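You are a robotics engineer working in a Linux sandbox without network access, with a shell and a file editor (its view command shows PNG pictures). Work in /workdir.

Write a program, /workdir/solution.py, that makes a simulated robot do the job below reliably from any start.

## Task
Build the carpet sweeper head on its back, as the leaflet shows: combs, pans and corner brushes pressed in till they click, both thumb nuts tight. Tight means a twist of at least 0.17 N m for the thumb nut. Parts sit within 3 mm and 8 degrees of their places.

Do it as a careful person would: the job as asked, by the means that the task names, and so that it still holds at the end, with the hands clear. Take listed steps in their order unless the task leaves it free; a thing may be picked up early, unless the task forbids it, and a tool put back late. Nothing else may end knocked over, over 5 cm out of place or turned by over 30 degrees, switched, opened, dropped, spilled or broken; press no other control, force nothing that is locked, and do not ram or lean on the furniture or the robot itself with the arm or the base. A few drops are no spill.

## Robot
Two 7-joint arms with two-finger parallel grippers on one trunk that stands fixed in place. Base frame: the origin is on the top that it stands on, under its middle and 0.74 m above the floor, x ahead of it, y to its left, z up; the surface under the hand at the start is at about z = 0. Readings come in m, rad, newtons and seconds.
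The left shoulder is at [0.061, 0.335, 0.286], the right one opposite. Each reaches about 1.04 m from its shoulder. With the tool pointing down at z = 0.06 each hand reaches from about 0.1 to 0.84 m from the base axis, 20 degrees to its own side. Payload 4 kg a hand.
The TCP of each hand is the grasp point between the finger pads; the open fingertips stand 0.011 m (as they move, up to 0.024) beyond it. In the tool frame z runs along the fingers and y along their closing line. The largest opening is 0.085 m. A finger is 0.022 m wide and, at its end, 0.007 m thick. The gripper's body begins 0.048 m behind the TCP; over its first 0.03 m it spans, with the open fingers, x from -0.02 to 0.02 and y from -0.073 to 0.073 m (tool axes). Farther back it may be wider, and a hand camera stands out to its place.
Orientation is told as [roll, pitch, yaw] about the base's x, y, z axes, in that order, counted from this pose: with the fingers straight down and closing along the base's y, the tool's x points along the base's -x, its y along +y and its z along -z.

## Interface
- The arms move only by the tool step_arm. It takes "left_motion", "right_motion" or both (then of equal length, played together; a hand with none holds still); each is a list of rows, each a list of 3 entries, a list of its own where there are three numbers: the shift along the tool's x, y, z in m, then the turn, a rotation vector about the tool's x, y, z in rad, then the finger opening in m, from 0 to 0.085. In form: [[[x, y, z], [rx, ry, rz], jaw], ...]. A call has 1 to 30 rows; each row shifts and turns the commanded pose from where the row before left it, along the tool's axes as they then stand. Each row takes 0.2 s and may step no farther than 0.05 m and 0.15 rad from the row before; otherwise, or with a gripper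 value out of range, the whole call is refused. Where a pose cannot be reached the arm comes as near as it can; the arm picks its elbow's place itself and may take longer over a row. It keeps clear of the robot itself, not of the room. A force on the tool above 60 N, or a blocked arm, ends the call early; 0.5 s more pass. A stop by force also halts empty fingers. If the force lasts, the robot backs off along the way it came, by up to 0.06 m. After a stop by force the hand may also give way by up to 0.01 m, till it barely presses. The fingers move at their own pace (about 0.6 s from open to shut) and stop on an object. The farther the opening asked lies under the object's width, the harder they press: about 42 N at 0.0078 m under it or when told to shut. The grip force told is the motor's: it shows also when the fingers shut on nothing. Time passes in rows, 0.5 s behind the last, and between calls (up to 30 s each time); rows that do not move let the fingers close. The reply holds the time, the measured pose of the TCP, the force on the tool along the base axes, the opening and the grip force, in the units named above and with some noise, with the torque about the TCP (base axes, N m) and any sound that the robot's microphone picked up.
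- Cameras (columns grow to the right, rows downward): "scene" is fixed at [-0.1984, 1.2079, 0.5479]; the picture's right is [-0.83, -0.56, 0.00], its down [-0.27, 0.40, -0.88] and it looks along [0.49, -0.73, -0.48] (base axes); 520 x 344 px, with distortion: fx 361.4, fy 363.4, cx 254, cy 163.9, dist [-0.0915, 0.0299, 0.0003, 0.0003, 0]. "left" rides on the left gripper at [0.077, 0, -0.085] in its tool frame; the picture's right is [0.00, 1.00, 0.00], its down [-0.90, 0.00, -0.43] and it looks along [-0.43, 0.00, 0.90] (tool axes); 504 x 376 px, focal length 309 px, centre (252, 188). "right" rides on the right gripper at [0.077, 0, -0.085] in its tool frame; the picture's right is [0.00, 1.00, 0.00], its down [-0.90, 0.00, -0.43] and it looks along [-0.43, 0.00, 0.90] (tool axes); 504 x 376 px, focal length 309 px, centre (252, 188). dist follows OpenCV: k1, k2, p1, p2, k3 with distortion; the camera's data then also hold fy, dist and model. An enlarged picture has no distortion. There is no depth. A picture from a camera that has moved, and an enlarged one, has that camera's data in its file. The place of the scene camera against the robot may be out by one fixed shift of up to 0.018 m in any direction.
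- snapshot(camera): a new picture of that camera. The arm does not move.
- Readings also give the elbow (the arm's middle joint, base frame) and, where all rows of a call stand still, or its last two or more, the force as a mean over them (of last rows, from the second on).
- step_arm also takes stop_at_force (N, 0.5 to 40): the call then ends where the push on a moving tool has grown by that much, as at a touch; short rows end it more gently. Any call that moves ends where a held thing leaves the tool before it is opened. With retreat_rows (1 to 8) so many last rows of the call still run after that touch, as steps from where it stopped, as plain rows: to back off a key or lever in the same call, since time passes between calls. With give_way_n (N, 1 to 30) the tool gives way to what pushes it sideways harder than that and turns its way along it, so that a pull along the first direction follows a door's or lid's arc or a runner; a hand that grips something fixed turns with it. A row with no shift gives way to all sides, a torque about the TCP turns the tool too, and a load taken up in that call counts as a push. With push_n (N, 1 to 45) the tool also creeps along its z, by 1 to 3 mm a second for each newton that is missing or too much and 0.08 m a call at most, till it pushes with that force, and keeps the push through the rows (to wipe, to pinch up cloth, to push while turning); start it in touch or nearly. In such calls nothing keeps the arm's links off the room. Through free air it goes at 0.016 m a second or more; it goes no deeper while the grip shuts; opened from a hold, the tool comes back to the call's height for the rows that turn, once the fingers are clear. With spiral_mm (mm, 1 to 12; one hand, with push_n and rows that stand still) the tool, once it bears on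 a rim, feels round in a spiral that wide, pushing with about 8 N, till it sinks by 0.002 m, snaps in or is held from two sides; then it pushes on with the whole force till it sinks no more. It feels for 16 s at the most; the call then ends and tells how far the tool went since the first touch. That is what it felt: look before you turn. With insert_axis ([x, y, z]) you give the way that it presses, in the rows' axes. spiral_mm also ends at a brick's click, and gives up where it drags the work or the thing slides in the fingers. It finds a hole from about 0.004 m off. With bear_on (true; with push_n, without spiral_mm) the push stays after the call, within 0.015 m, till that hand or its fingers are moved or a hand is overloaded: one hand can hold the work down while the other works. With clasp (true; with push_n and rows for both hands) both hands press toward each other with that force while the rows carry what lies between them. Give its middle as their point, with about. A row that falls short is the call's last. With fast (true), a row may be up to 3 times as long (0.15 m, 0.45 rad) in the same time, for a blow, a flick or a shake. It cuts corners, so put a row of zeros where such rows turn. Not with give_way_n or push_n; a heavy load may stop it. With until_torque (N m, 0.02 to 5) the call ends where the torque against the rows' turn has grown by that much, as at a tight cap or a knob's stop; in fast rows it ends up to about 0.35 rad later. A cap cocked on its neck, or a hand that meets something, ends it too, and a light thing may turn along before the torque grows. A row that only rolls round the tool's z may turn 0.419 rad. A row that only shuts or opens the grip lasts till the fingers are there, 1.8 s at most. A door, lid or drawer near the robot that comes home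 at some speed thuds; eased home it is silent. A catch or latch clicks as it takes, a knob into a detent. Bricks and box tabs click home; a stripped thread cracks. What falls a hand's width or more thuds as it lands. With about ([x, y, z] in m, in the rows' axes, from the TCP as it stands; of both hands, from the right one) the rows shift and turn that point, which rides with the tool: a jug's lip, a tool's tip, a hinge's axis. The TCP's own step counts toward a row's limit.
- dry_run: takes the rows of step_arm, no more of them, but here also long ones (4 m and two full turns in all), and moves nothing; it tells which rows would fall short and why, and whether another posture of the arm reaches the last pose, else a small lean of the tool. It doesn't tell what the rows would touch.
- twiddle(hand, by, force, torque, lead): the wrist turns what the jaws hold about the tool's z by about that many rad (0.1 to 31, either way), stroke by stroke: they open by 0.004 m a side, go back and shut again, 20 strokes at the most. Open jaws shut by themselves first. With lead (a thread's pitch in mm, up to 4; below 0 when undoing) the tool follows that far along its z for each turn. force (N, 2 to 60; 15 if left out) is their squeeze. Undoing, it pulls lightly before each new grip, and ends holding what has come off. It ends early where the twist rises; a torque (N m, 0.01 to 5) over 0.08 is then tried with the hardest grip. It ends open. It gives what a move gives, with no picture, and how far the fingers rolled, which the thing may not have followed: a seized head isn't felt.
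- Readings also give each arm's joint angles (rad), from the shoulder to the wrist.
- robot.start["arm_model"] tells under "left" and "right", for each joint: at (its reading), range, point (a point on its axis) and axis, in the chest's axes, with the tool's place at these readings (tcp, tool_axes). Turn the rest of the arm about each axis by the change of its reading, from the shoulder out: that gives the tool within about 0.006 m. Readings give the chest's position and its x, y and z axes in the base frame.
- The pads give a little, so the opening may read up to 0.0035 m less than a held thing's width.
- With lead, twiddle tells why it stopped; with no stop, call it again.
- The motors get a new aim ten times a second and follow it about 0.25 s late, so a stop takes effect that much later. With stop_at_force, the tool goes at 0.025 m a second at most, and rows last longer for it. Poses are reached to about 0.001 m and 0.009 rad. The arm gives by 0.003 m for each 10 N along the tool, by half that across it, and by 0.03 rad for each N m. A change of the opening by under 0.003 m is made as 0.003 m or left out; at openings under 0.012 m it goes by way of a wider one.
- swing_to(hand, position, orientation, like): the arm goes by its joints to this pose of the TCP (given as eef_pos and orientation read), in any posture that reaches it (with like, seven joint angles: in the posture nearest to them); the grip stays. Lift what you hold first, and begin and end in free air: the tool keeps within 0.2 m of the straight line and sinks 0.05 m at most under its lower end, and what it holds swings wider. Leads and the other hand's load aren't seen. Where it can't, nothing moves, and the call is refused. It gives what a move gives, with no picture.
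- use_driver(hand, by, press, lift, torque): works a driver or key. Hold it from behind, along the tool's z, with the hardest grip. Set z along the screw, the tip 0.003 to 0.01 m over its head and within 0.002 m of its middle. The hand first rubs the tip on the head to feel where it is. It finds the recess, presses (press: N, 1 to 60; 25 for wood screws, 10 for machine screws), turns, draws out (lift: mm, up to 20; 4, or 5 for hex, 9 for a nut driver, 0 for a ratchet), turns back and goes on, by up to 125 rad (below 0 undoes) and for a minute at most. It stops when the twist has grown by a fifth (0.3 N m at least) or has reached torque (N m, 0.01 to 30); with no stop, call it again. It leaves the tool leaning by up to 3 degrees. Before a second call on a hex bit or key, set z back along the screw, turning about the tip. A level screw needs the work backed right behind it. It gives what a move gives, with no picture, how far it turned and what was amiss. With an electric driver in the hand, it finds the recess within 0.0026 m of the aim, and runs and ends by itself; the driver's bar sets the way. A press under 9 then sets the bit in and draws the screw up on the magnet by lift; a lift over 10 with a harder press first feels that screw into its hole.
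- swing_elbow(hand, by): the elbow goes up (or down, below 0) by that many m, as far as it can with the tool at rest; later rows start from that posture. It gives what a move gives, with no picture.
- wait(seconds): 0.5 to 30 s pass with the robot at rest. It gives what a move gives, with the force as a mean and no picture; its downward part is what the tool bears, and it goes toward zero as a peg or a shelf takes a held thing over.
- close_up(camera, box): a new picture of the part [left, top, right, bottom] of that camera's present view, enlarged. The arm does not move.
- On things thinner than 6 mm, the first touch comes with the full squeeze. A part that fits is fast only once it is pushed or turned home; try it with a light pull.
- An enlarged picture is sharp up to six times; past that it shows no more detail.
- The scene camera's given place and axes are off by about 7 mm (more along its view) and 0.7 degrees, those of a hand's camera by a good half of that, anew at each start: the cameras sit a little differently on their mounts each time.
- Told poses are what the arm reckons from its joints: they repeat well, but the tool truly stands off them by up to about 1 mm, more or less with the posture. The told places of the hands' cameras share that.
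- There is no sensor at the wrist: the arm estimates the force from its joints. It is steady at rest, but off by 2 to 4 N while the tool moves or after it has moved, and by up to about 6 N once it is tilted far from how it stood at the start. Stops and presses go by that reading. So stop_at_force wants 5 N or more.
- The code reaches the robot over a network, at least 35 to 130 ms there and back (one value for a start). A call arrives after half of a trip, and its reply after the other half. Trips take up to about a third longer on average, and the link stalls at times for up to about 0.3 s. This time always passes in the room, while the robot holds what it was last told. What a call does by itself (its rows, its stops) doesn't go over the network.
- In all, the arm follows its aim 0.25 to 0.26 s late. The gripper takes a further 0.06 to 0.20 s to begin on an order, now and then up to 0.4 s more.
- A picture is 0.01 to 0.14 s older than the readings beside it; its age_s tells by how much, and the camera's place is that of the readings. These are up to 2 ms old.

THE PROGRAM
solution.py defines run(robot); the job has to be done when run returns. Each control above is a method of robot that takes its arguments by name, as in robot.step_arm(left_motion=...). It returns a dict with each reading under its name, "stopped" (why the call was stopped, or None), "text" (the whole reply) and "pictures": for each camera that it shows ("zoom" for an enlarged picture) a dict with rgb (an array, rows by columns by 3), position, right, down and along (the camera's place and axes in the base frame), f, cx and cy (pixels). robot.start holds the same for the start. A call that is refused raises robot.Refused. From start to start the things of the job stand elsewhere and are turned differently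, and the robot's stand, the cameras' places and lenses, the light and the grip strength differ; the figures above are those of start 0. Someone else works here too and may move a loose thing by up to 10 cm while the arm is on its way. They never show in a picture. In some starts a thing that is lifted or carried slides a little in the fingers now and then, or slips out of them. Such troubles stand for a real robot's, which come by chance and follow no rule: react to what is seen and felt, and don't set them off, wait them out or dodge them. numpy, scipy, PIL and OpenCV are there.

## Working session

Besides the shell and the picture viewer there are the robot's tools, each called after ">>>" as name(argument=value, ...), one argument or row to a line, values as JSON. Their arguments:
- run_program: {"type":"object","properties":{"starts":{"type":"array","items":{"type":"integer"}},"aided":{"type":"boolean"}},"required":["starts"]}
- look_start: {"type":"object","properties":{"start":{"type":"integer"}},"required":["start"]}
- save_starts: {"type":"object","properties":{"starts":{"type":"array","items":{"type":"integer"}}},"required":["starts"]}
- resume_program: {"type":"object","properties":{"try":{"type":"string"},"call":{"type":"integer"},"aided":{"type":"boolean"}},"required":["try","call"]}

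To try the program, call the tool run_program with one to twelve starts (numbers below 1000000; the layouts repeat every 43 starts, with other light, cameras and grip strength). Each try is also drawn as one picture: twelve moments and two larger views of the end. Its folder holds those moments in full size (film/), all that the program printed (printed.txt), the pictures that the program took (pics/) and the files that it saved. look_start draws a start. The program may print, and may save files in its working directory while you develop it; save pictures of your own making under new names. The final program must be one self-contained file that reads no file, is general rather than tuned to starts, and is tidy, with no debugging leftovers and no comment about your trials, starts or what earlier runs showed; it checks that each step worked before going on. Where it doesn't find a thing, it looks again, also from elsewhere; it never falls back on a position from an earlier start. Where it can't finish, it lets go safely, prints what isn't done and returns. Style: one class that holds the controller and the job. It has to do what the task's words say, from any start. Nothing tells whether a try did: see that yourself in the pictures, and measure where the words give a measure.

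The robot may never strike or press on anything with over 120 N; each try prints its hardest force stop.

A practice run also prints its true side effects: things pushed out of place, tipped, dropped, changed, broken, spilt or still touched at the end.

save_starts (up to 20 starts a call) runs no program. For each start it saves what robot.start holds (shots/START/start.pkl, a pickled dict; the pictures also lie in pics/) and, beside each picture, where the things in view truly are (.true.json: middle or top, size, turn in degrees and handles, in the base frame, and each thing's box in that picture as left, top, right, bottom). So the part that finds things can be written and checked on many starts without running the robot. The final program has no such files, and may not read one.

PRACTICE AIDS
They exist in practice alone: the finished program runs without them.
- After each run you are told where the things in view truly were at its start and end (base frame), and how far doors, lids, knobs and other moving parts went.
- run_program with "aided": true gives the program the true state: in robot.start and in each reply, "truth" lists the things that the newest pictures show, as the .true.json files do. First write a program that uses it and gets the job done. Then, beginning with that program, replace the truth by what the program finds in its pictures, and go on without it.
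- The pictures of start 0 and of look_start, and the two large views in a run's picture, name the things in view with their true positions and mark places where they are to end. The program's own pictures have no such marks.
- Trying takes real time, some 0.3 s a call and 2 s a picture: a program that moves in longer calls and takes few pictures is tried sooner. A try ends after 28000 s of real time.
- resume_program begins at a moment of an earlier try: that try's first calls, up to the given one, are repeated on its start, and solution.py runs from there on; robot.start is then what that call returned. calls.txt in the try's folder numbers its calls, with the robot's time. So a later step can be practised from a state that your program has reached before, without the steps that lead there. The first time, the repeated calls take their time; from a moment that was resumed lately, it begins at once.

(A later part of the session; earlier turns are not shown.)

```bash
cd /workdir && cat src/5_planning.py
```

```text
# ---------------------------------------------------------------- reach

SHOULDER = {hand: np.array([0.06, 0.33 * SIDE[hand], 0.286]) for hand in HANDS}
UPPER_ARM, FOREARM, WRIST = 0.4208, 0.3143, 0.3095
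NEAREST, FARTHEST = 0.249, 0.727
CARRY_HEIGHT = 0.082
BEARINGS = (1.25, 0.42, -0.42, -1.25)
DETOURS = sorted(product((0, 0.04, 0.1, 0.2, 0.3), (0, 0.05, 0.1, 0.17, 0.25, -0.06), (0, 0.07, -0.07), (0, 0.07, -0.07)),
                 key=lambda detour: np.abs(detour) @ (2, 1, 1, 1))


def excess(value, easy, limit):
    """A cost that is 0 up to the easy value, climbs steeply near the limit and is infinite beyond it."""
    share = np.maximum((value - easy) / (limit - easy), 0)
    return np.where(share > 1, np.inf, share ** 2 + 2 * share ** 16)


def strain(hand, tools):
    """How awkward each of these tool poses is for the arm with its elbow up; infinite out of reach."""
    x, y, z, position = np.moveaxis(tools[..., :3, :], -1, 0)
    wrist = position - WRIST * z - SHOULDER[hand]
    span, out = norm(wrist, axis=-1), norm(wrist[..., :2], axis=-1)
    pitch = np.arctan2(out, wrist[..., 2]) + np.arccos(
        np.clip((span ** 2 + FOREARM ** 2 - UPPER_ARM ** 2) / (2 * span * FOREARM), -1, 1))
    forearm = np.concatenate([wrist[..., :2] * (np.sin(pitch) / out)[..., None], np.cos(pitch)[..., None]], -1)
    bend = np.arccos(np.clip((forearm * z).sum(-1), -1, 1))
    twist = np.arctan2((forearm * y).sum(-1), (forearm * x).sum(-1))
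    neighbour = norm((wrist + SHOULDER[hand] - SHOULDER[OTHER[hand]])[..., :2], axis=-1)
    return (excess(span, 0.68, FARTHEST) + excess(span, 0.29, NEAREST) + excess(neighbour, 0.24, 0.175)
            + excess(bend, 1.7, 1.98) + excess(bend, 0.5, 0.25)
            + 2 * excess(np.abs(twist), 1.4, 2.85) + excess(np.abs(np.arctan2(wrist[..., 1], wrist[..., 0])), 1.9, 2.5)
            + 2 * excess(np.arccos(np.clip(-z[..., 2], -1, 1)), 0, 1.3))


def to_polar(hand, tool):
    """The wrist's radius, bearing and height about the shoulder, and the tool's lean and twist against that bearing."""
    wrist = apply(tool, (0, 0, -WRIST)) - SHOULDER[hand]
    bearing = np.arctan2(wrist[1], wrist[0])
    turned = spin(z=-bearing) @ tool @ DOWN
    quaternion = Rotation.from_matrix(turned[:3, :3]).as_quat()
    twist = wrap(2 * np.arctan2(quaternion[2], quaternion[3]))
    return np.array([norm(wrist[:2]), bearing, wrist[2], *turn_of(turned @ spin(z=-twist))[:2], twist])


def from_polar(hand, polar):
    radius, bearing, height, lean_x, lean_y, twist = polar
    return (pose(SHOULDER[hand], (0, 0, bearing)) @ pose((radius, 0, height), (lean_x, lean_y, 0)) @ spin(z=twist)
            @ DOWN @ shift(z=WRIST))


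def in_span(polar, margin):
    """The polar pose with its radius brought within the arm's span."""
    least, most = (np.sqrt(max(span ** 2 - polar[2] ** 2, 0.04)) for span in (NEAREST + margin, FARTHEST - margin))
    return np.r_[np.clip(polar[0], least, most), polar[1:]]


def reachable(hand, tool, margin=0.004):
    return from_polar(hand, in_span(to_polar(hand, tool), margin))


def route(hand, start, goal, rise, inward, *asides):
    """Tool poses from start to goal: up, inwards and more upright, round the shoulder, then out and down again."""
    a, b = to_polar(hand, start), to_polar(hand, goal)
    top = max(a[2], b[2]) + rise
    corners = [in_span(np.r_[end[0] - inward, end[1] + aside / end[0], top, end[3:5] * max(0, 1 - (top - end[2]) / 0.25), end[5]],
                       0.012) for end, aside in zip((a, b), asides)]
    for here, there in zip([a] + corners, corners + [b]):
        change = there - here
        count = max(norm(change[:3] * (1, max(here[0], there[0]), 1)) / 0.042, norm(change[3:]) / 0.12)
        for t in np.linspace(0, 1, int(count + 0.9) + 1)[1:]:
            yield from_polar(hand, here + t * change)


def in_sight(tool, points):
    """The share of the points that lie in the hand camera's field of view."""
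    local = apply(inv(tool @ NOMINAL_MOUNT), points)
    return np.mean((np.abs(local[:, :2]) < local[:, 2:] * (0.78, 0.58)).all(1))


def lookout(hand, bearing, radius=0.43):
    """A high tool pose from which the camera looks straight down on the table, at that bearing counted outwards."""
    camera = pose((*SHOULDER[hand][:2], 0.53), (0, 0, SIDE[hand] * bearing)) @ shift(x=radius) @ DOWN @ spin(z=PI / 2)
    return reachable(hand, camera @ inv(NOMINAL_MOUNT), 0.02)


def vantages(hand, point, distance, things, earlier):
    """Tool poses in reach, each with its cost, from which the camera has a steep and free view of a point."""
    random, count = np.random.default_rng(len(earlier)), 1500
    cameras = np.tile(np.eye(4), (count, 1, 1))
    cameras[:, :3, :3] = (Rotation.from_rotvec(random.normal(size=(count, 3)) * (0.3, 0.3, 0))
                          * Rotation.from_rotvec(np.outer(random.uniform(-PI, PI, count), (0, 0, 1)))).as_matrix()
    ways, stretch = cameras[:, :3, 2].copy(), random.uniform(1, 1.4, count)
    cameras[:, :3, 3] = point + distance * stretch[:, None] * ways
    tools = cameras @ DOWN @ inv(NOMINAL_MOUNT)
    costs = 0.5 * strain(hand, tools) + excess(np.arccos(ways[:, 2]), 0.1, 0.75) + stretch
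    for view in earlier:
        before = view.camera[:3, 3] - point
        costs += 6 * np.maximum(0.65 - norm(ways - before / norm(before), axis=1), 0)
    for thing in things:
        if thing.kind not in SHAPES:
            costs += 5 * crosses(BULKS[thing.kind], apply(inv(thing.frame), cameras[:, :3, 3]), apply(inv(thing.frame), point), 0.015)
    return [(costs[k], tools[k]) for k in np.argsort(costs)[:60] if costs[k] < np.inf]


# ---------------------------------------------------------------- clearance

LEEWAY = 0.001
MARGINS = {"leaflet": 0.004, "wall": 0.004, "fence": 0.004, "robot": 0.006, "housing": 0.0, "rack": 0.0, "cradle": 0.0}


def clearance(points, things, table=True):
    """The distance from each point to the nearest thing, less that thing's margin, up to 0.05 m."""
    nearest = np.full(len(points), 0.05)
    for thing in things:
        shape, local = BULKS[thing.kind], apply(inv(thing.frame), points)
        close = ((local > shape.low - 0.05) & (local < shape.high + 0.05)).all(1)
        if close.any():
            away = distance(shape, local[close]) - MARGINS.get(thing.kind, 0.0005)
            nearest[close] = np.minimum(nearest[close], away)
    return np.minimum(nearest, points[:, 2]) if table else nearest


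def crowding(tool, width, slack, things, leeway=0.0):
    """How cramped the hand is as it comes in along its fingers and grips; infinite where it would touch."""
    cost = 0.0
    for opening, back in ((width, 0), (width + 2 * slack, 0), (width + 2 * slack, 0.03)):
        hand, at = gripper(round(opening / MM)), tool @ shift(z=-back)
        for points, easy, limit in ((hand.fingers, 0.002, 0.0005), (hand.links, 0.02, 0.003), (hand.body, 0.045, 0.002)):
            cost += excess(clearance(apply(at, points), things).min() + leeway, easy, limit) / 3
            if cost == np.inf:
                return cost
    return cost


# ---------------------------------------------------------------- grasps

ACROSS, LENGTHWISE = np.eye(4), spin(z=PI / 2)


def grips(kind, points, turns, width, depths, leans, slack, cost=0.0):
    """Ways to hold a part: at a point, leaning about the closing line, the fingertips' low corner a depth below it.

    From a cost of 2 on, a grip can't seat its part; from 4 on, it can't stand it upright on the table either.
    """
    found, hand = [], gripper(round(width) + 3)
    for point, turn, depth, lean in product(points, turns, depths, [0] + [s * lean for lean in leans for s in BOTH]):
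        corner = -np.sign(lean) * 0.011
        tool = (pose(np.multiply(point, MM)) @ turn @ DOWN @ shift(corner * max(0, 1 - abs(lean) / 0.8), 0, depth * MM)
                @ spin(y=lean) @ shift(-corner, 0, -fingertip(width * MM)))
        if distance(BULKS[kind], apply(tool, np.r_[hand.fingers, hand.links])).min() > 0.0005:
            found.append(Record(tool=tool, width=width * MM, slack=slack * MM,
                                cost=cost + 0.01 * norm(point[:2]) + 0.5 * (1 - depth / depths[0]) + 5 * (lean < -0.7)))
    return found


def tipped(*angles):
    return [spin(y=s * angle) for angle in angles for s in BOTH]


SIDEWAYS = [spin(x=s * PI / 2) @ spin(z=turn) for s in BOTH for turn in (0, PI)]
LEANS = (0.15, 0.3, 0.45, 0.6, 0.8)
GRIPS = {
    "comb": grips("comb", [(x, 0, 28) for x in (0, -25, 25)], [ACROSS], 3, [14], LEANS, 4)
    + grips("comb", [(x, 0, 2) for x in (83.5, 81)], SIDEWAYS, 4, [4.5, 3], LEANS, 4)
    + grips("comb", [(x, 0, 19) for x in (-55, 55)], SIDEWAYS, 37.5, [3, 0.5], LEANS[1::2], 4, cost=2)
    + grips("comb", [(x, 0, 2) for x in (-55, 55)], [spin(x=PI)], 13.9, [4], LEANS[1::2], 4, cost=2),
    "pan": grips("pan", [(0, 0, 30)], [LENGTHWISE], 6, [12, 5], LEANS, 4)
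    + grips("pan", [(0, 0, 20)], [ACROSS], 37, [8], LEANS, 4, cost=0.5)
    + grips("pan", [(x, 0, 16.2) for x in (-60, 60)], SIDEWAYS, 32.4, [4], LEANS[1::2], 4, cost=2)
    + grips("pan", [(x, 0, 8) for x in (-60, 60)], [spin(x=PI)], 33, [6], LEANS[1::2], 4, cost=2),
    "wheel": grips("wheel", [(0, 0, 16)], [LENGTHWISE], 12.5, [8, 4.5, 2], [], 3)
    + grips("wheel", [(0, 0, 0)], tipped(0.6, 0.85), 46.4, [2], [], 4, cost=3)
    + grips("wheel", [(0, 0, 0)], tipped(1.2, PI / 2), 46.4, [4, 1], [], 4, cost=5),
    "roller": grips("roller", [(0, 0, 0)], [ACROSS], 17.2, [4], LEANS, 2)
    + grips("roller", [(s * 40, 0, 0) for s in BOTH], [ACROSS], 41, [6], LEANS, 3, cost=1),
    "guard": grips("guard", [(0, y, 4) for y in (0, -48, 48)], [LENGTHWISE], 29, [2.6], LEANS, 3)
    + grips("guard", [(0, y, 4) for y in (0, -65, 65)], [LENGTHWISE], 29, [0.5], LEANS[1::2], 4, cost=2)
    + grips("guard", [(0, y, 4) for y in (-55, 55)], [turn @ LENGTHWISE for turn in tipped(PI / 2)], 7.6, [2], LEANS[1::2], 4, cost=2),
    "nut": grips("nut", [(0, 0, 5.5)], [ACROSS], 24, [3.1], LEANS + (1.05,), 4)
    + grips("nut", [(0, 0, 5.25)], tipped(2.1, 2.36), 24, [4], [], 3, cost=5)
    + grips("nut", [(0, 0, 5.25)], tipped(PI / 2, PI), 24, [3], [], 3, cost=8),
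    "housing": grips("housing", [(x, s * 96.4, 42) for x in (0, -50, 50) for s in BOTH], [ACROSS], 3.2, [10, 4], LEANS, 4)
    + grips("housing", [(135, s * 80, 38) for s in BOTH], [ACROSS, spin(z=PI)], 29.7, [8], LEANS, 3, cost=2),
    "brush": grips("brush", [(0, 0, 6)], [ACROSS], 27.8, [3.5], LEANS + (1.05,), 3)
    + grips("brush", [(0, 0, 5)], tipped(2.1, 2.36), 27.8, [4], [], 3, cost=5)
    + grips("brush", [(0, 0, 5)], tipped(PI / 2, PI), 27.8, [5], [], 3, cost=8),
}
HALF_TURNS = np.array([np.eye(4), spin(z=PI)])
ROLLS = np.array([turn @ spin(x=roll) for turn in HALF_TURNS for roll in PI / 18 * np.arange(36)])
TURNS = np.array([spin(z=turn) for turn in PI / 12 * np.arange(24)])
SYMMETRIES = {"comb": HALF_TURNS, "pan": HALF_TURNS, "guard": HALF_TURNS, "wheel": ROLLS, "roller": ROLLS,
              "nut": TURNS, "brush": TURNS, "housing": HALF_TURNS}
FLIPS = {kind: np.array([np.eye(4)] + [shift(z=shape.high[2] + shape.low[2]) @ spin(x=PI)] * (kind in ("guard", "nut")))
         for kind, shape in SHAPES.items()}
ABOUT_X = [spin(x=turn) for turn in PI / 2 * np.arange(4)]
VARIANTS = {"comb": ABOUT_X, "pan": ABOUT_X, "guard": [np.eye(4)], "roller": [np.eye(4)], "nut": ABOUT_X[:2] + tipped(PI / 2),
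            "brush": ABOUT_X + tipped(PI / 2), "wheel": [np.eye(4)] + [turn @ spin(y=0.3) for turn in ABOUT_X]}
SEATING = dict({kind: [grip for grip in ways if grip.cost < 2] for kind, ways in GRIPS.items()}, nut=GRIPS["nut"][:1])


def holds(hand, kind, frame, grip):
    """The equivalent poses of a part at that place, with the strain of holding it so there and above it."""
    frames = frame @ SYMMETRIES[kind]
    tools = frames @ grip.tool
    return frames, strain(hand, tools) + strain(hand, shift(z=0.05) @ tools)


def repeats(hand, tools, shunned):
    """A cost for each tool pose that is near one at which something went wrong for that hand, and more if it is alike."""
    alike = [np.abs(tools - tool)[:, :3] < (0.2, 0.2, 0.2, 0.02) for failed, tool in shunned if failed == hand]
    return sum(2 * same[..., 3].all(1) + 1.5 * same.all((1, 2)) for same in alike)


def best_hold(hand, kind, frame, grip, things, shunned=(), leeway=0.0):
    """The cheapest clear way to hold a part at that place: its cost and the part's equivalent pose."""
    frames, costs = holds(hand, kind, frame, grip)
    costs += repeats(hand, frames @ grip.tool, shunned)
    best = np.inf, None
    for k in np.argsort(costs):
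        if costs[k] >= best[0]:
            break
        cost = costs[k] + crowding(frames[k] @ grip.tool, grip.width, grip.slack, things, leeway)
        best = (cost, frames[k]) if cost < best[0] else best
    return best


def best_grip(kind, places, things, shunned=(), hands=HANDS, ways=None):
    """The cheapest hand and grip that suit a part at all of these places; without any, the cost is infinite."""
    options = [(grip.cost + sum(holds(hand, kind, place, grip)[1].min() for place in places), hand, grip)
               for hand in hands for grip in ways or GRIPS[kind]]
    best = Record(cost=np.inf)
    for least, hand, grip in sorted(options, key=lambda option: option[0]):
        if least >= best.cost:
            break
        found = [best_hold(hand, kind, place, grip, things, shunned) for place in places]
        cost = grip.cost + sum(cost for cost, _ in found)
        if cost < best.cost:
            best = Record(cost=cost, hand=hand, grip=grip, frames=[frame for _, frame in found])
    return best


def screwing_arc(hand, place, grip, things):
    """The pose in which to set a nut on its stud, and how far the hand can turn it from there."""
    frames, costs = holds(hand, "nut", place, grip)
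    costs += [crowding(frame @ grip.tool, grip.width, grip.slack, things, LEEWAY) for frame in frames]
    cost, first, steps = min((costs[first - np.arange(steps + 2)].max() - 0.3 * steps, first, steps)
                             for first in range(len(frames)) for steps in range(4, 10))
    return (frames[first], steps * PI / 12) if cost < np.inf and abs(grip.tool[2, 2]) > 0.995 else (None, 0)


def find_room(housing, home, seats, things, shunned):
    """If a seat is hardly in reach, a grip on the housing and the pose near home that mends it best; else None."""
    def cost_at(frame):
        move = frame @ inv(housing.frame)
        around = [Record(kind=thing.kind, frame=move @ thing.frame) if thing is housing or thing.base is housing else thing
                  for thing in things + [housing]]
        return max(best_grip(seat.kind, [frame @ seat.place], around, ways=SEATING[seat.kind]).cost for seat in seats)

    present = cost_at(housing.frame)
    if present < 6:
        return None
    outline, others = SKINS["housing"][::20], [thing for thing in things if thing.base is not housing]
    room = min(0.004, clearance(apply(housing.frame, outline), others, table=False).min() - 0.001)
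    options = []
    for way, angle, turn in product((0.013, 0.026, 0.04, 0.06, 0.08), PI / 6 * np.arange(12), (0, -0.3, 0.3)):
        frame, toll = shift(way * np.cos(angle), way * np.sin(angle)) @ home @ spin(z=turn), 60 * way + 6 * abs(turn)
        if clearance(apply(frame, outline), others, table=False).min() > room:
            options.append((toll + cost_at(frame), toll, frame))
    for cost, toll, frame in sorted(options, key=lambda option: option[0]):
        if cost - toll < present - 3:
            plan = drag_plan(housing, frame, things, shunned)
            if plan:
                return plan
    return None


def drag_plan(housing, frame, things, shunned):
    """A grip by which the housing can be dragged to that pose, or None."""
    move = frame @ inv(housing.frame)
    riders = [Record(kind=thing.kind, frame=move @ thing.frame) for thing in things if thing.base is housing]
    around = riders + [thing for thing in things if thing.base is not housing]
    ways = [(hand, grip, turn) for hand in HANDS for grip in GRIPS["housing"] for turn in HALF_TURNS]
    best = None
    for hand, grip, turn in ways:
        here, there = (place @ turn @ grip.tool for place in (housing.frame, frame))
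        cost = grip.cost + repeats(hand, here[None], shunned) + sum(strain(hand, tool) for tool in (here, there, shift(z=0.05) @ here))
        if cost < (best.cost if best else np.inf):
            cost += crowding(here, grip.width, grip.slack, things) + crowding(there, grip.width, grip.slack, around)
            if cost < (best.cost if best else np.inf):
                best = Record(cost=cost, hand=hand, grip=grip, frames=[housing.frame @ turn], goal=frame)
    return best


def find_meeting(giver, given, kind, grip, things, shunned):
    """Tool poses in the air at which both hands hold a part, the giver by its present grip; or None."""
    taker, best = OTHER[giver], None
    frames = np.tile(np.eye(4), (12000, 1, 1))
    frames[:, :3, :3] = Rotation.random(len(frames), 0).as_matrix()
    frames[:, :3, 3] = np.random.default_rng(0).uniform((0.24, -0.08, 0.17), (0.42, 0.08, 0.24), (len(frames), 3))
    giving = frames @ given.tool
    mine, theirs = (np.vstack([hand.fingers, hand.links, hand.body])
                    for hand in (gripper(round(way.width / MM) + 10) for way in (given, grip)))
    mine = cKDTree(apply(given.tool, mine))
    for symmetry in SYMMETRIES[kind]:
        if mine.query(apply(symmetry @ grip.tool, theirs))[0].min() < (0.012 if kind == "wheel" else 0.02):
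            continue
        taking = frames @ symmetry @ grip.tool
        apart = SIDE[giver] * ((giving - taking) @ (0, 0, -WRIST, 1))[:, 1]
        costs = (strain(giver, giving) + strain(taker, taking) + excess(apart, 0.42, 0.25) + repeats(taker, taking, shunned)
                 + strain(giver, giving @ shift(z=-0.1)) + strain(taker, taking @ shift(z=-0.11)))
        for k in np.argsort(costs)[:5]:
            cost = costs[k] + crowding(giving[k], given.width, 0.04, things) + crowding(taking[k], grip.width, 0.04, things)
            if cost < (best.cost if best else np.inf):
                best = Record(cost=cost, grip=grip, giver=giving[k], taker=taking[k])
    return best


def find_relay(hand, kind, grip, rest, seat, things, views):
    """A bare spot amid the kit where the hand can put its part down in that resting pose, to be taken anew; or None.

    An upright part must be able to go from there straight to its seat.
    """
    random = np.random.default_rng(len(things))
    tips = apply(rest @ grip.tool, gripper(round(grip.width / MM)).fingers)[:, 2].min()
    drop = shift(z=np.clip(0.001 - tips, 0, 0.006))
    kit = np.array([thing.frame[:2, 3] for thing in things if thing.kind in SHAPES])
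    trials = np.c_[random.choice(kit, 2500) + random.uniform(-0.2, 0.2, (2500, 2)), random.uniform(-PI, PI, 2500)]
    trials = trials[(trials[:, 0] > 0.08) & (trials[:, 0] < 0.62) & (np.abs(trials[:, 1] - seat[1, 3]) < 0.5)]
    body = apply(rest, SKINS[kind][::1 + len(SKINS[kind]) // 30])
    room = clearance(placed(trials, body).reshape(-1, 3), things, table=False).reshape(len(trials), -1).min(1)
    trials, room = trials[room > 0.012], room[room > 0.012]
    if not len(trials):
        return None
    ground = placed(trials, np.r_[body * (1, 1, 0), probes(kind, 0)[1]])
    bare = np.max([coverage([view], "bare", ground) for view in views], axis=0)
    frames = np.array([pose((x, y, 0), (0, 0, yaw)) @ rest for x, y, yaw in trials])[:, None]
    if rest[2, 2] > 0.9:
        takers = [taker for taker in HANDS if best_grip(kind, [seat], things, (), [taker], SEATING[kind]).cost < np.inf]
        ways, onward = SEATING[kind], [seat]
    else:
        takers, ways, onward = HANDS, [way for way in GRIPS[kind] if way.cost < (4 if rest[2, 2] > -0.9 else 8)], []
    handiest = min(ways, key=lambda way: way.cost + (rest @ SYMMETRIES[kind] @ way.tool)[:, 2, 2].min())
    costs = (excess(room, 0.06, 0.012) + excess(bare, 1, 0.9) + norm(trials[:, :2] - seat[:2, 3], axis=1)
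             + holds(hand, kind, frames, grip)[1].min(1)
             + np.min([holds(taker, kind, frames, handiest)[1].min(1) for taker in takers] + [room + np.inf], 0))
    for k in np.argsort(costs)[:15]:
        cost, frame = best_hold(hand, kind, drop @ frames[k, 0], grip, things)
        if cost + costs[k] < np.inf and best_grip(kind, [frames[k, 0], *onward], things, (), takers, ways).cost < np.inf:
            return frame
    return None


# ---------------------------------------------------------------- the job

def seats(kind, xs, ys, z):
    return [Record(kind=kind, place=shift(x * MM, y * MM, z * MM)) for x in xs for y in ys]


LEAFLET = (seats("comb", [0], [-47, 47], 4), seats("pan", [0], [-75.7, 75.7], 4),
           seats("wheel", [-100.2, 100.2], [-52, 52], 40), seats("roller", [0], [-22.5, 22.5], 40),
           seats("guard", [-100.2, 100.2], [0], 44), seats("nut", [-100.2, 100.2], [0], 52),
           seats("brush", [-135, 135], [-80, 80], 44))
STOCK = {"cradle": 1, "pan": 2, "comb": 2, "rack": 1, "guard": 2, "nut": 2, "brush": 4}
BASES = ("housing", "rack", "cradle")
LAID_IN = ("wheel", "roller", "guard")
ENTRIES = {"comb": (0.044, 0.009), "pan": (0.044, 0.009), "wheel": (0.030, 0.010), "roller": (0.026, 0.010),
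           "guard": (0.022,), "nut": (0.013,), "brush": (0.014,)}
TIPPED_RESTS = {"brush": [resting("brush", PI / 2), resting("brush", PI)], "nut": [resting("nut", PI / 2), resting("nut", PI)],
                "wheel": [shift(z=0.0132) @ spin(y=PI / 2)]}
PROBES = np.array([(0, 0), (0, 0), (1.7, 0), (-1.7, 0), (0, 1.4), (0, -1.4)]) * MM
PUSHES = (10, 16, 22, 28, 34, 40, 44, 47)
TIGHT, WHOLE_THREAD, WRIST_STOP = 0.33, 50, 2.75
OPEN, NARROWEST = 0.085, 0.013
GIVE = np.array([0.00015, 0.00015, 0.0004])
ON_BASE = (0.0015, 0.001, 0.001, 0.002, 0.01, 0.01)
STAYED = (0.0007, 0.0007, 0.0003, 0.002, 0.002, 0.005)
GRIPPED = (0.0008, 0.0003, 0.0002, 0.003, 0.004, 0.004)
SLID = (0.0002, 0.0002, 0.003, 0.002, 0.02, 0.002)
ASKEW = (0.004, 0.0003, 0.005, 0.004, 0.15, 0.004)
TUMBLED = (0.002, 0.001, 0.002, 0.03, 0.06, 0.03)
PASSED = (0.003, 0.002, 0.003, 0.01, 0.04, 0.01)
```

```bash
cd /workdir && cat dev/lib.py dev/hook.py dev/x_log.py dev/slim.sh dev/trs.py dev/resume.py; ls dev
```

```text
import glob,pickle,time,sys,os
for _f in sorted(glob.glob('/workdir/src/[0-9]*.py')): exec(compile(open(_f).read(),_f,'exec')) if _f[13]<'6' else None
np.set_printoptions(precision=2,suppress=True,linewidth=200)
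def oldview(f,mount=NOMINAL_MOUNT):
    p,tr=pickle.load(open(f,'rb')); T=np.eye(4); T[:3,3],T[:3,:3]=p['tool']
    v=make_view(p,T,mount,0.085); v.truth=tr; v.rgb=p['rgb']; return v
def draw(im,view,shape,T,col=(0,255,255),k=1,blockers=None):
    px=edge_model(shape,T,view,T,[view.hand] if blockers is None else blockers,False)[0]
    for q in np.round((px+.5)*k-.5).astype(int): im[q[1],q[0]]=col
def canvas(view,k=1): return cv2.resize(np.ascontiguousarray(view.rgb[:,:,::-1]),None,fx=k,fy=k,interpolation=cv2.INTER_CUBIC)
def mont(ims,cols,out='/workdir/v/a.png'):
    ims=list(ims)
    while len(ims)%cols: ims.append(ims[0]*0)
    cv2.imwrite(out,np.vstack([np.hstack(ims[i:i+cols]) for i in range(0,len(ims),cols)]))
def calview(s,h,i):
    v=oldview(f'/workdir/runs/007_start{s}/s_{h}{i}.pkl'); T0=v.tool; v.camera=NOMINAL_MOUNT
    T,q=align(OPEN_PADS,np.eye(4),v,[.004]*3+[.007]*3,about=NOMINAL_MOUNT,blockers=[]); v.camera=T0@inv(T)@NOMINAL_MOUNT; return v
def rundir(s): return sorted(glob.glob(f'/workdir/runs/*_start{s}'))[-1] if '_' not in str(s) else f'/workdir/runs/{s}'
def load(s,i):
    d=rundir(s); m,fits=pickle.load(open(f'{d}/v{i:03}.pkl','rb')); rgb=cv2.imread(f'{d}/v{i:03}.png')[:,:,::-1]
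    v=make_view(dict(rgb=rgb,f=m['f'],cx=m['cx'],cy=m['cy']),*m['args']); v.rgb=rgb; v.meta=m; v.fits=fits
    v.things=[Record(kind=k,frame=f) for k,f in m['things']]; v.held={h:x and Record(**x) for h,x in m['held'].items()}; return v
def state(s,i):
    """things, held, housing, overview, views of a run at view i"""
    v=load(s,i); st=v.meta['state']; S=[x for step in LEAFLET for x in step]; T=[Record(**t) for t in st['T']]; g=lambda L,i: None if i is None else L[i]
    for t in T: t.base,t.seat,t.goal=g(T,t.base),g(S,t.seat),g(S,t.goal)
    ov=[load(s,k) for k in range(1,9)]
    for k,o in enumerate(ov): o.camera=o.tool@st['mount']['left' if k<4 else 'right']
    return Record(view=v,things=T[:st['n']],held={h:g(T,i) for h,i in st['held'].items()},housing=T[st['housing']],home=st['home'],overview=ov,mount=st['mount'])


# ================= dev hook
import sys as _sys, pickle as _pk, time as _tm, traceback as _tb, io as _io
_log = open('log.txt', 'w'); _out = _sys.stdout; _print = print; _N = [0, 0]; _B = [None]
np.set_printoptions(precision=2, suppress=True, linewidth=220)
def _l(*a): _print(*a, file=_log, flush=True)
def print(*a, **k): _l('#', *a)
def _who():
    f = _sys._getframe(2); n = []
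    while f and f.f_code.co_name not in ('run', '_run'): n.append(f.f_code.co_name); f = f.f_back
    return '/'.join([x for x in n[::-1] if x not in ('call', 'move', 'go', 'ask', 'persist', 'fill_a_seat', 'fetch', 'deliver', 'look', 'look_from', 'fit_edges', 'measure', '<genexpr>')][-3:])
class _Robot:
    def __init__(s, r): s._r = r; s.start = r.start; s.Refused = r.Refused
    def __getattr__(s, name):
        def f(**k):
            t0 = _tm.time(); r = getattr(s._r, name)(**k); _N[0] += 1
            if 'time' in r and 'left_eef_pos' in r:
                h = k.get('hand') or ('left' if 'left_motion' in k else 'right')
                extra = [x for x in r['text'].split('\n') if not x.startswith(('left', 'right', 'chest', 'time', 'truth')) and x]
                known = ('eef_pos', 'orientation', 'ft_force', 'mean force', 'torque', 'opening', 'grip_force', 'joint angles', 'elbow', "z of")
                extra += [x for x in r['text'].split('\n') if x.startswith(('left', 'right')) and not x.split(':')[0].endswith(known)]
                _l(f"c{_N[0]} t{r['time']:.0f} {h[0]} {_who()} n{len(k.get(h + '_motion', []))}", np.round(np.array(r[h + '_eef_pos']) * 1e3, 1), 'F', r.get(h + '_mean force', r[h + '_ft_force']),
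                   f"o{r[h + '_opening'] * 1e3:.1f} g{r[h + '_grip_force']:.0f}", ' | '.join(extra)[:330])
            elif name == 'dry_run' and 'fall short' in r['text']: _l(f'c{_N[0]} dry', _who(), r['text'][:260])
            s.truth = r.get('truth')
            return r
        return f
def _state(b):
    S = [s for step in LEAFLET for s in step]; T = b.things + [x for x in b.held.values() if x]; ix = lambda L, x: None if x is None else [i for i, y in enumerate(L) if y is x][0]
    if b.housing is None or not any(t is b.housing for t in T): return None
    return dict(T=[dict(vars(t), base=ix(T, t.base), seat=ix(S, t.seat), goal=ix(S, getattr(t, 'goal', None))) for t in T], n=len(b.things), held={h: ix(T, x) for h, x in b.held.items()},
                jaw=dict(b.jaw), mount=dict(b.mount), home=b.home, housing=ix(T, b.housing))
_lower = SweeperBuilder.lower
def _lw(b, hand, seated):
    r = _lower(b, hand, seated); print('   lower', b.held[hand].kind, r, np.round((b.tool(hand) - seated)[:3, 3] * 1e3, 1)); return r
SweeperBuilder.lower = _lw
_mv = make_view
def make_view(picture, *a):
    v = _mv(picture, *a); v.rgb = picture['rgb']; _N[1] += 1; v.id = _N[1]; v.fits = []; b = _B[0]; _flush()
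    v.meta = dict(who=_who(), call=_N[0], args=a, f=picture['f'], cx=picture['cx'], cy=picture['cy'], truth=getattr(b.robot, 'truth', None),
                  things=[(t.kind, t.frame.copy()) for t in b.things], held={h: x and dict(kind=x.kind, tool_part=x.tool_part, width=x.width) for h, x in b.held.items()},
                  state=_state(b))
    _B[1:] = [v]; _l(f'c{_N[0]} view {v.id}', v.meta['who']); return v
def _flush():
    for v in _B[1:]:
        cv2.imwrite(f'v{v.id:03}.png', v.rgb[:, :, ::-1]); _pk.dump((v.meta, v.fits), open(f'v{v.id:03}.pkl', 'wb'))
_al = align
def align(shape, frame, views, spread, about=None, blockers=(), mask=None):
    f, q = _al(shape, frame, views, spread, about, blockers, mask); w = _who(); view = views[0]
    if not any(x in w for x in ('fit_blob', 'sightings', 'refined', 'strays')):
        kind = ([k for k, s in SHAPES.items() if s is shape] + ['?'])[0]; A = pose(frame[:3, 3]) if about is None else about; d = inv(A) @ f @ inv(frame) @ A
        _l(f"   fit {kind}{'' if mask is None or kind == 'brush' else ' mask'} q{q:.2f}", np.round(d[:3, 3] * 1e3, 1), np.round(np.degrees(turn_of(d)), 1))
        if (mask is None or kind == 'brush') and kind != '?': view.fits.append((kind, f, q, edge_model(shape, f, view, f, [view.hand, *blockers], False)[0].astype(np.float32)))
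    return f, q
def run(robot):
    b = _B[0] = SweeperBuilder(_Robot(robot)); t0 = _tm.time()
    try:
        if '_dev' in globals(): _dev(b)
        else: b.run()
    except Exception: _l(_tb.format_exc()); _print(_tb.format_exc()[-400:])
    _flush(); _l('END', round(_tm.time() - t0), 'cpu', round(_tm.process_time()))
    _print(''.join([x for x in open('log.txt') if x.startswith('#') and not x.startswith('#   ')][-6:])[-420:], 'real', round(_tm.time() - t0))
# dev: log the searches against the truth (aided run)
_NAME={'comb':'brush comb','pan':'dust pan','guard':'wheel guard','nut':'thumb nut','brush':'corner brush','wheel':'sweeper wheel','roller':'brush roller','housing':'sweeper housing','rack':'rack','cradle':'cradle'}
_TR=[]
_look=SweeperBuilder.look
def _lk(b,hand):
    v=_look(b,hand); _TR.append(b.robot.truth or []); return v
SweeperBuilder.look=_lk
def _mid(t): return apply(t.frame,(BULKS[t.kind].low+BULKS[t.kind].high)/2)
def _true(b,thing,since):
    known=[_mid(t) for t in b.placed(thing) if t.kind==thing.kind]
    c=[t for L in _TR[since:] for t in L if t['name']==_NAME[thing.kind] and all(norm(np.array(t['centre'])-k)>.012 for k in known)]
    return min(c,key=lambda t:norm(np.array(t['centre'])-_mid(thing)),default=None)
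_ex=SweeperBuilder.examine
def _exa(b,kind,point):
    o=_ex(b,kind,point); print('   EXAM',kind,'views',_N[1]-2,np.round(point*1e3),'->',np.round(_mid(o)*1e3),f'q{o.quality:.2f}'); return o
SweeperBuilder.examine=_exa
_fa=SweeperBuilder.find_again
def _find(b,thing):
    n=len(_TR); v0=_N[1]+1; ok=False
    try: _fa(b,thing); ok=True
    finally:
        t=_true(b,thing,n)
        print('FOUND' if ok else 'NOTFOUND',thing.kind,f'v{v0}-{_N[1]}','prop' if thing.propped else thing.base.kind if thing.base else 'table','zrow',np.round(thing.frame[2,:3],2),
              t and (np.round((_mid(thing)-t['centre'])*1e3).tolist(),t['centre'][2],t.get('tilt')))
SweeperBuilder.find_again=_find
#!/bin/bash
rm -rf /workdir/runs/*/pics; du -sh /workdir/runs
import sys,re,glob
# trs.py RUNNO [starts] : compact story of each start
for d in sorted(glob.glob(f'/workdir/runs/{sys.argv[1]}_start*')):
    if len(sys.argv)>2 and d.split('start')[1] not in sys.argv[2:]: continue
    print('==',d.split('/')[-1]); o='';v=c=0; last=None; n=0
    for l in open(d+'/log.txt'):
        m=re.match(r'c(\d+)( view (\d+))?',l)
        if m: c=m[1]; v=m[3] or v; continue
        l=l.strip()
        if l.startswith('# INJ'): print(o[:420]) if o else 0; w=l.split(); o=f'{w[2]} {w[3]} v{v}:'; last=None
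        elif 'was dropped' in l: pass
        elif l.startswith(('# FOUND','# NOTFOUND')):
            m=re.match(r'# (\w+) \w+ (\S+) (\w+) zrow \[(.*?)\] (.*)',l); e=re.findall(r'-?[\d.]+',m[5])
            s=f" {'F' if m[1]=='FOUND' else 'NOTF'}[{m[2]} {m[3]} {float(m[4].split()[2]):.2f}"+(f" e{max(abs(float(x)) for x in e[:3]):.0f} z{float(e[3])*1e3:.0f}]" if e else ' ?]')
            if n<2: o+=s
        elif l.startswith('# Trouble') or l.startswith(('# GIVEUP','Traceback','# Not done')):
            s=l[2:].replace('Trouble: ','').replace('the ','').rstrip('.')
            n=n+1 if s==last else 0; last=s
            o+=f' | v{v} c{c} {s}' if not n else '+'
        elif l.startswith('#    lower'): w=l.split(); o+=' ok' if w[3]=='True' else f' miss{l.split()[-1].rstrip("]")}'; n=0
    print(o[:900])
"""resume.py RUN VIEW [script.py] : build solution.py that restores the builder's state of that view and runs _exp(b) (or goes on with the job)."""
import sys,pickle,base64,subprocess,glob,cv2
sys.path.insert(0,'/workdir/dev'); from lib import rundir
d=rundir(sys.argv[1]); i=int(sys.argv[2]); L=lambda k:pickle.load(open(f'{d}/v{k:03}.pkl','rb'))[0]
m=L(i); st=m['state']; st['overview']=[]
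for k in range(1,9):
    o=L(k); st['overview'].append((cv2.imencode('.jpg',cv2.imread(f'{d}/v{k:03}.png')[:,:,::-1],[1,90])[1].tobytes(),(o['args'][0],st['mount']['left' if k<5 else 'right'],o['args'][2]),o['f'],o['cx'],o['cy']))
open('/tmp/_res.py','w').write(f"import base64\n_S=_pk.loads(base64.b64decode({base64.b64encode(pickle.dumps(st))!r}))\n"+open('/workdir/dev/restore.py').read()+(open(sys.argv[3]).read() if len(sys.argv)>3 else ''))
subprocess.run(['python3','/workdir/dev/build.py','/tmp/_res.py']); print('try',d,'call',m['call'])
brief.py
build.py
crop.py
ed.py
hook.py
layouts.py
lib.py
mont.py
multi.py
nuts.py
restore.py
resume.py
shares.py
show.py
slim.sh
t_brush.py
t_exam.py
t_find.py
t_green.py
t_mask.py
t_plan.py
t_plan2.py
t_survey.py
topdown.py
tr.sh
trs.py
tru.py
x_drop.py
x_log.py
x_map.py
x_nut.py
```

```bash
cd /workdir && grep -l "hand_over" runs/*/log.txt; grep -A3 "view .* hand_over$" runs/*/log.txt | grep -E "view|fit" | head -60; grep -E "view .*hand_over" runs/*/log.txt | head -30
```

```text
runs/019_start0/log.txt
runs/019_start11/log.txt
runs/019_start13/log.txt
runs/019_start21/log.txt
runs/024_start12/log.txt
runs/024_start19/log.txt
runs/024_start22/log.txt
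runs/024_start7/log.txt
runs/019_start0/log.txt:c88 view 17 hand_over/_lk
runs/019_start0/log.txt:c93 view 18 hand_over/grip/_lk
runs/019_start11/log.txt:c56 view 12 hand_over/_lk
runs/019_start11/log.txt:c60 view 13 hand_over/grip/_lk
runs/019_start11/log.txt:c112 view 19 hand_over/_lk
runs/019_start11/log.txt:c119 view 20 hand_over/grip/_lk
runs/019_start13/log.txt:c83 view 17 hand_over/_lk
runs/019_start13/log.txt:c88 view 18 hand_over/grip/_lk
runs/019_start21/log.txt:c52 view 12 hand_over/_lk
runs/019_start21/log.txt:c62 view 13 hand_over/grip/_lk
runs/019_start21/log.txt:c121 view 19 hand_over/_lk
runs/019_start21/log.txt:c128 view 20 hand_over/grip/_lk
runs/024_start12/log.txt:c81 view 17 hand_over/_lk
runs/024_start12/log.txt:c87 view 18 hand_over/grip/_lk
runs/024_start19/log.txt:c81 view 17 hand_over/_lk
runs/024_start19/log.txt:c85 view 18 hand_over/grip/_lk
runs/024_start22/log.txt:c87 view 17 hand_over/_lk
runs/024_start22/log.txt:c95 view 18 hand_over/grip/_lk
runs/024_start7/log.txt:c86 view 17 hand_over/_lk
runs/024_start7/log.txt:c91 view 18 hand_over/grip/_lk
```

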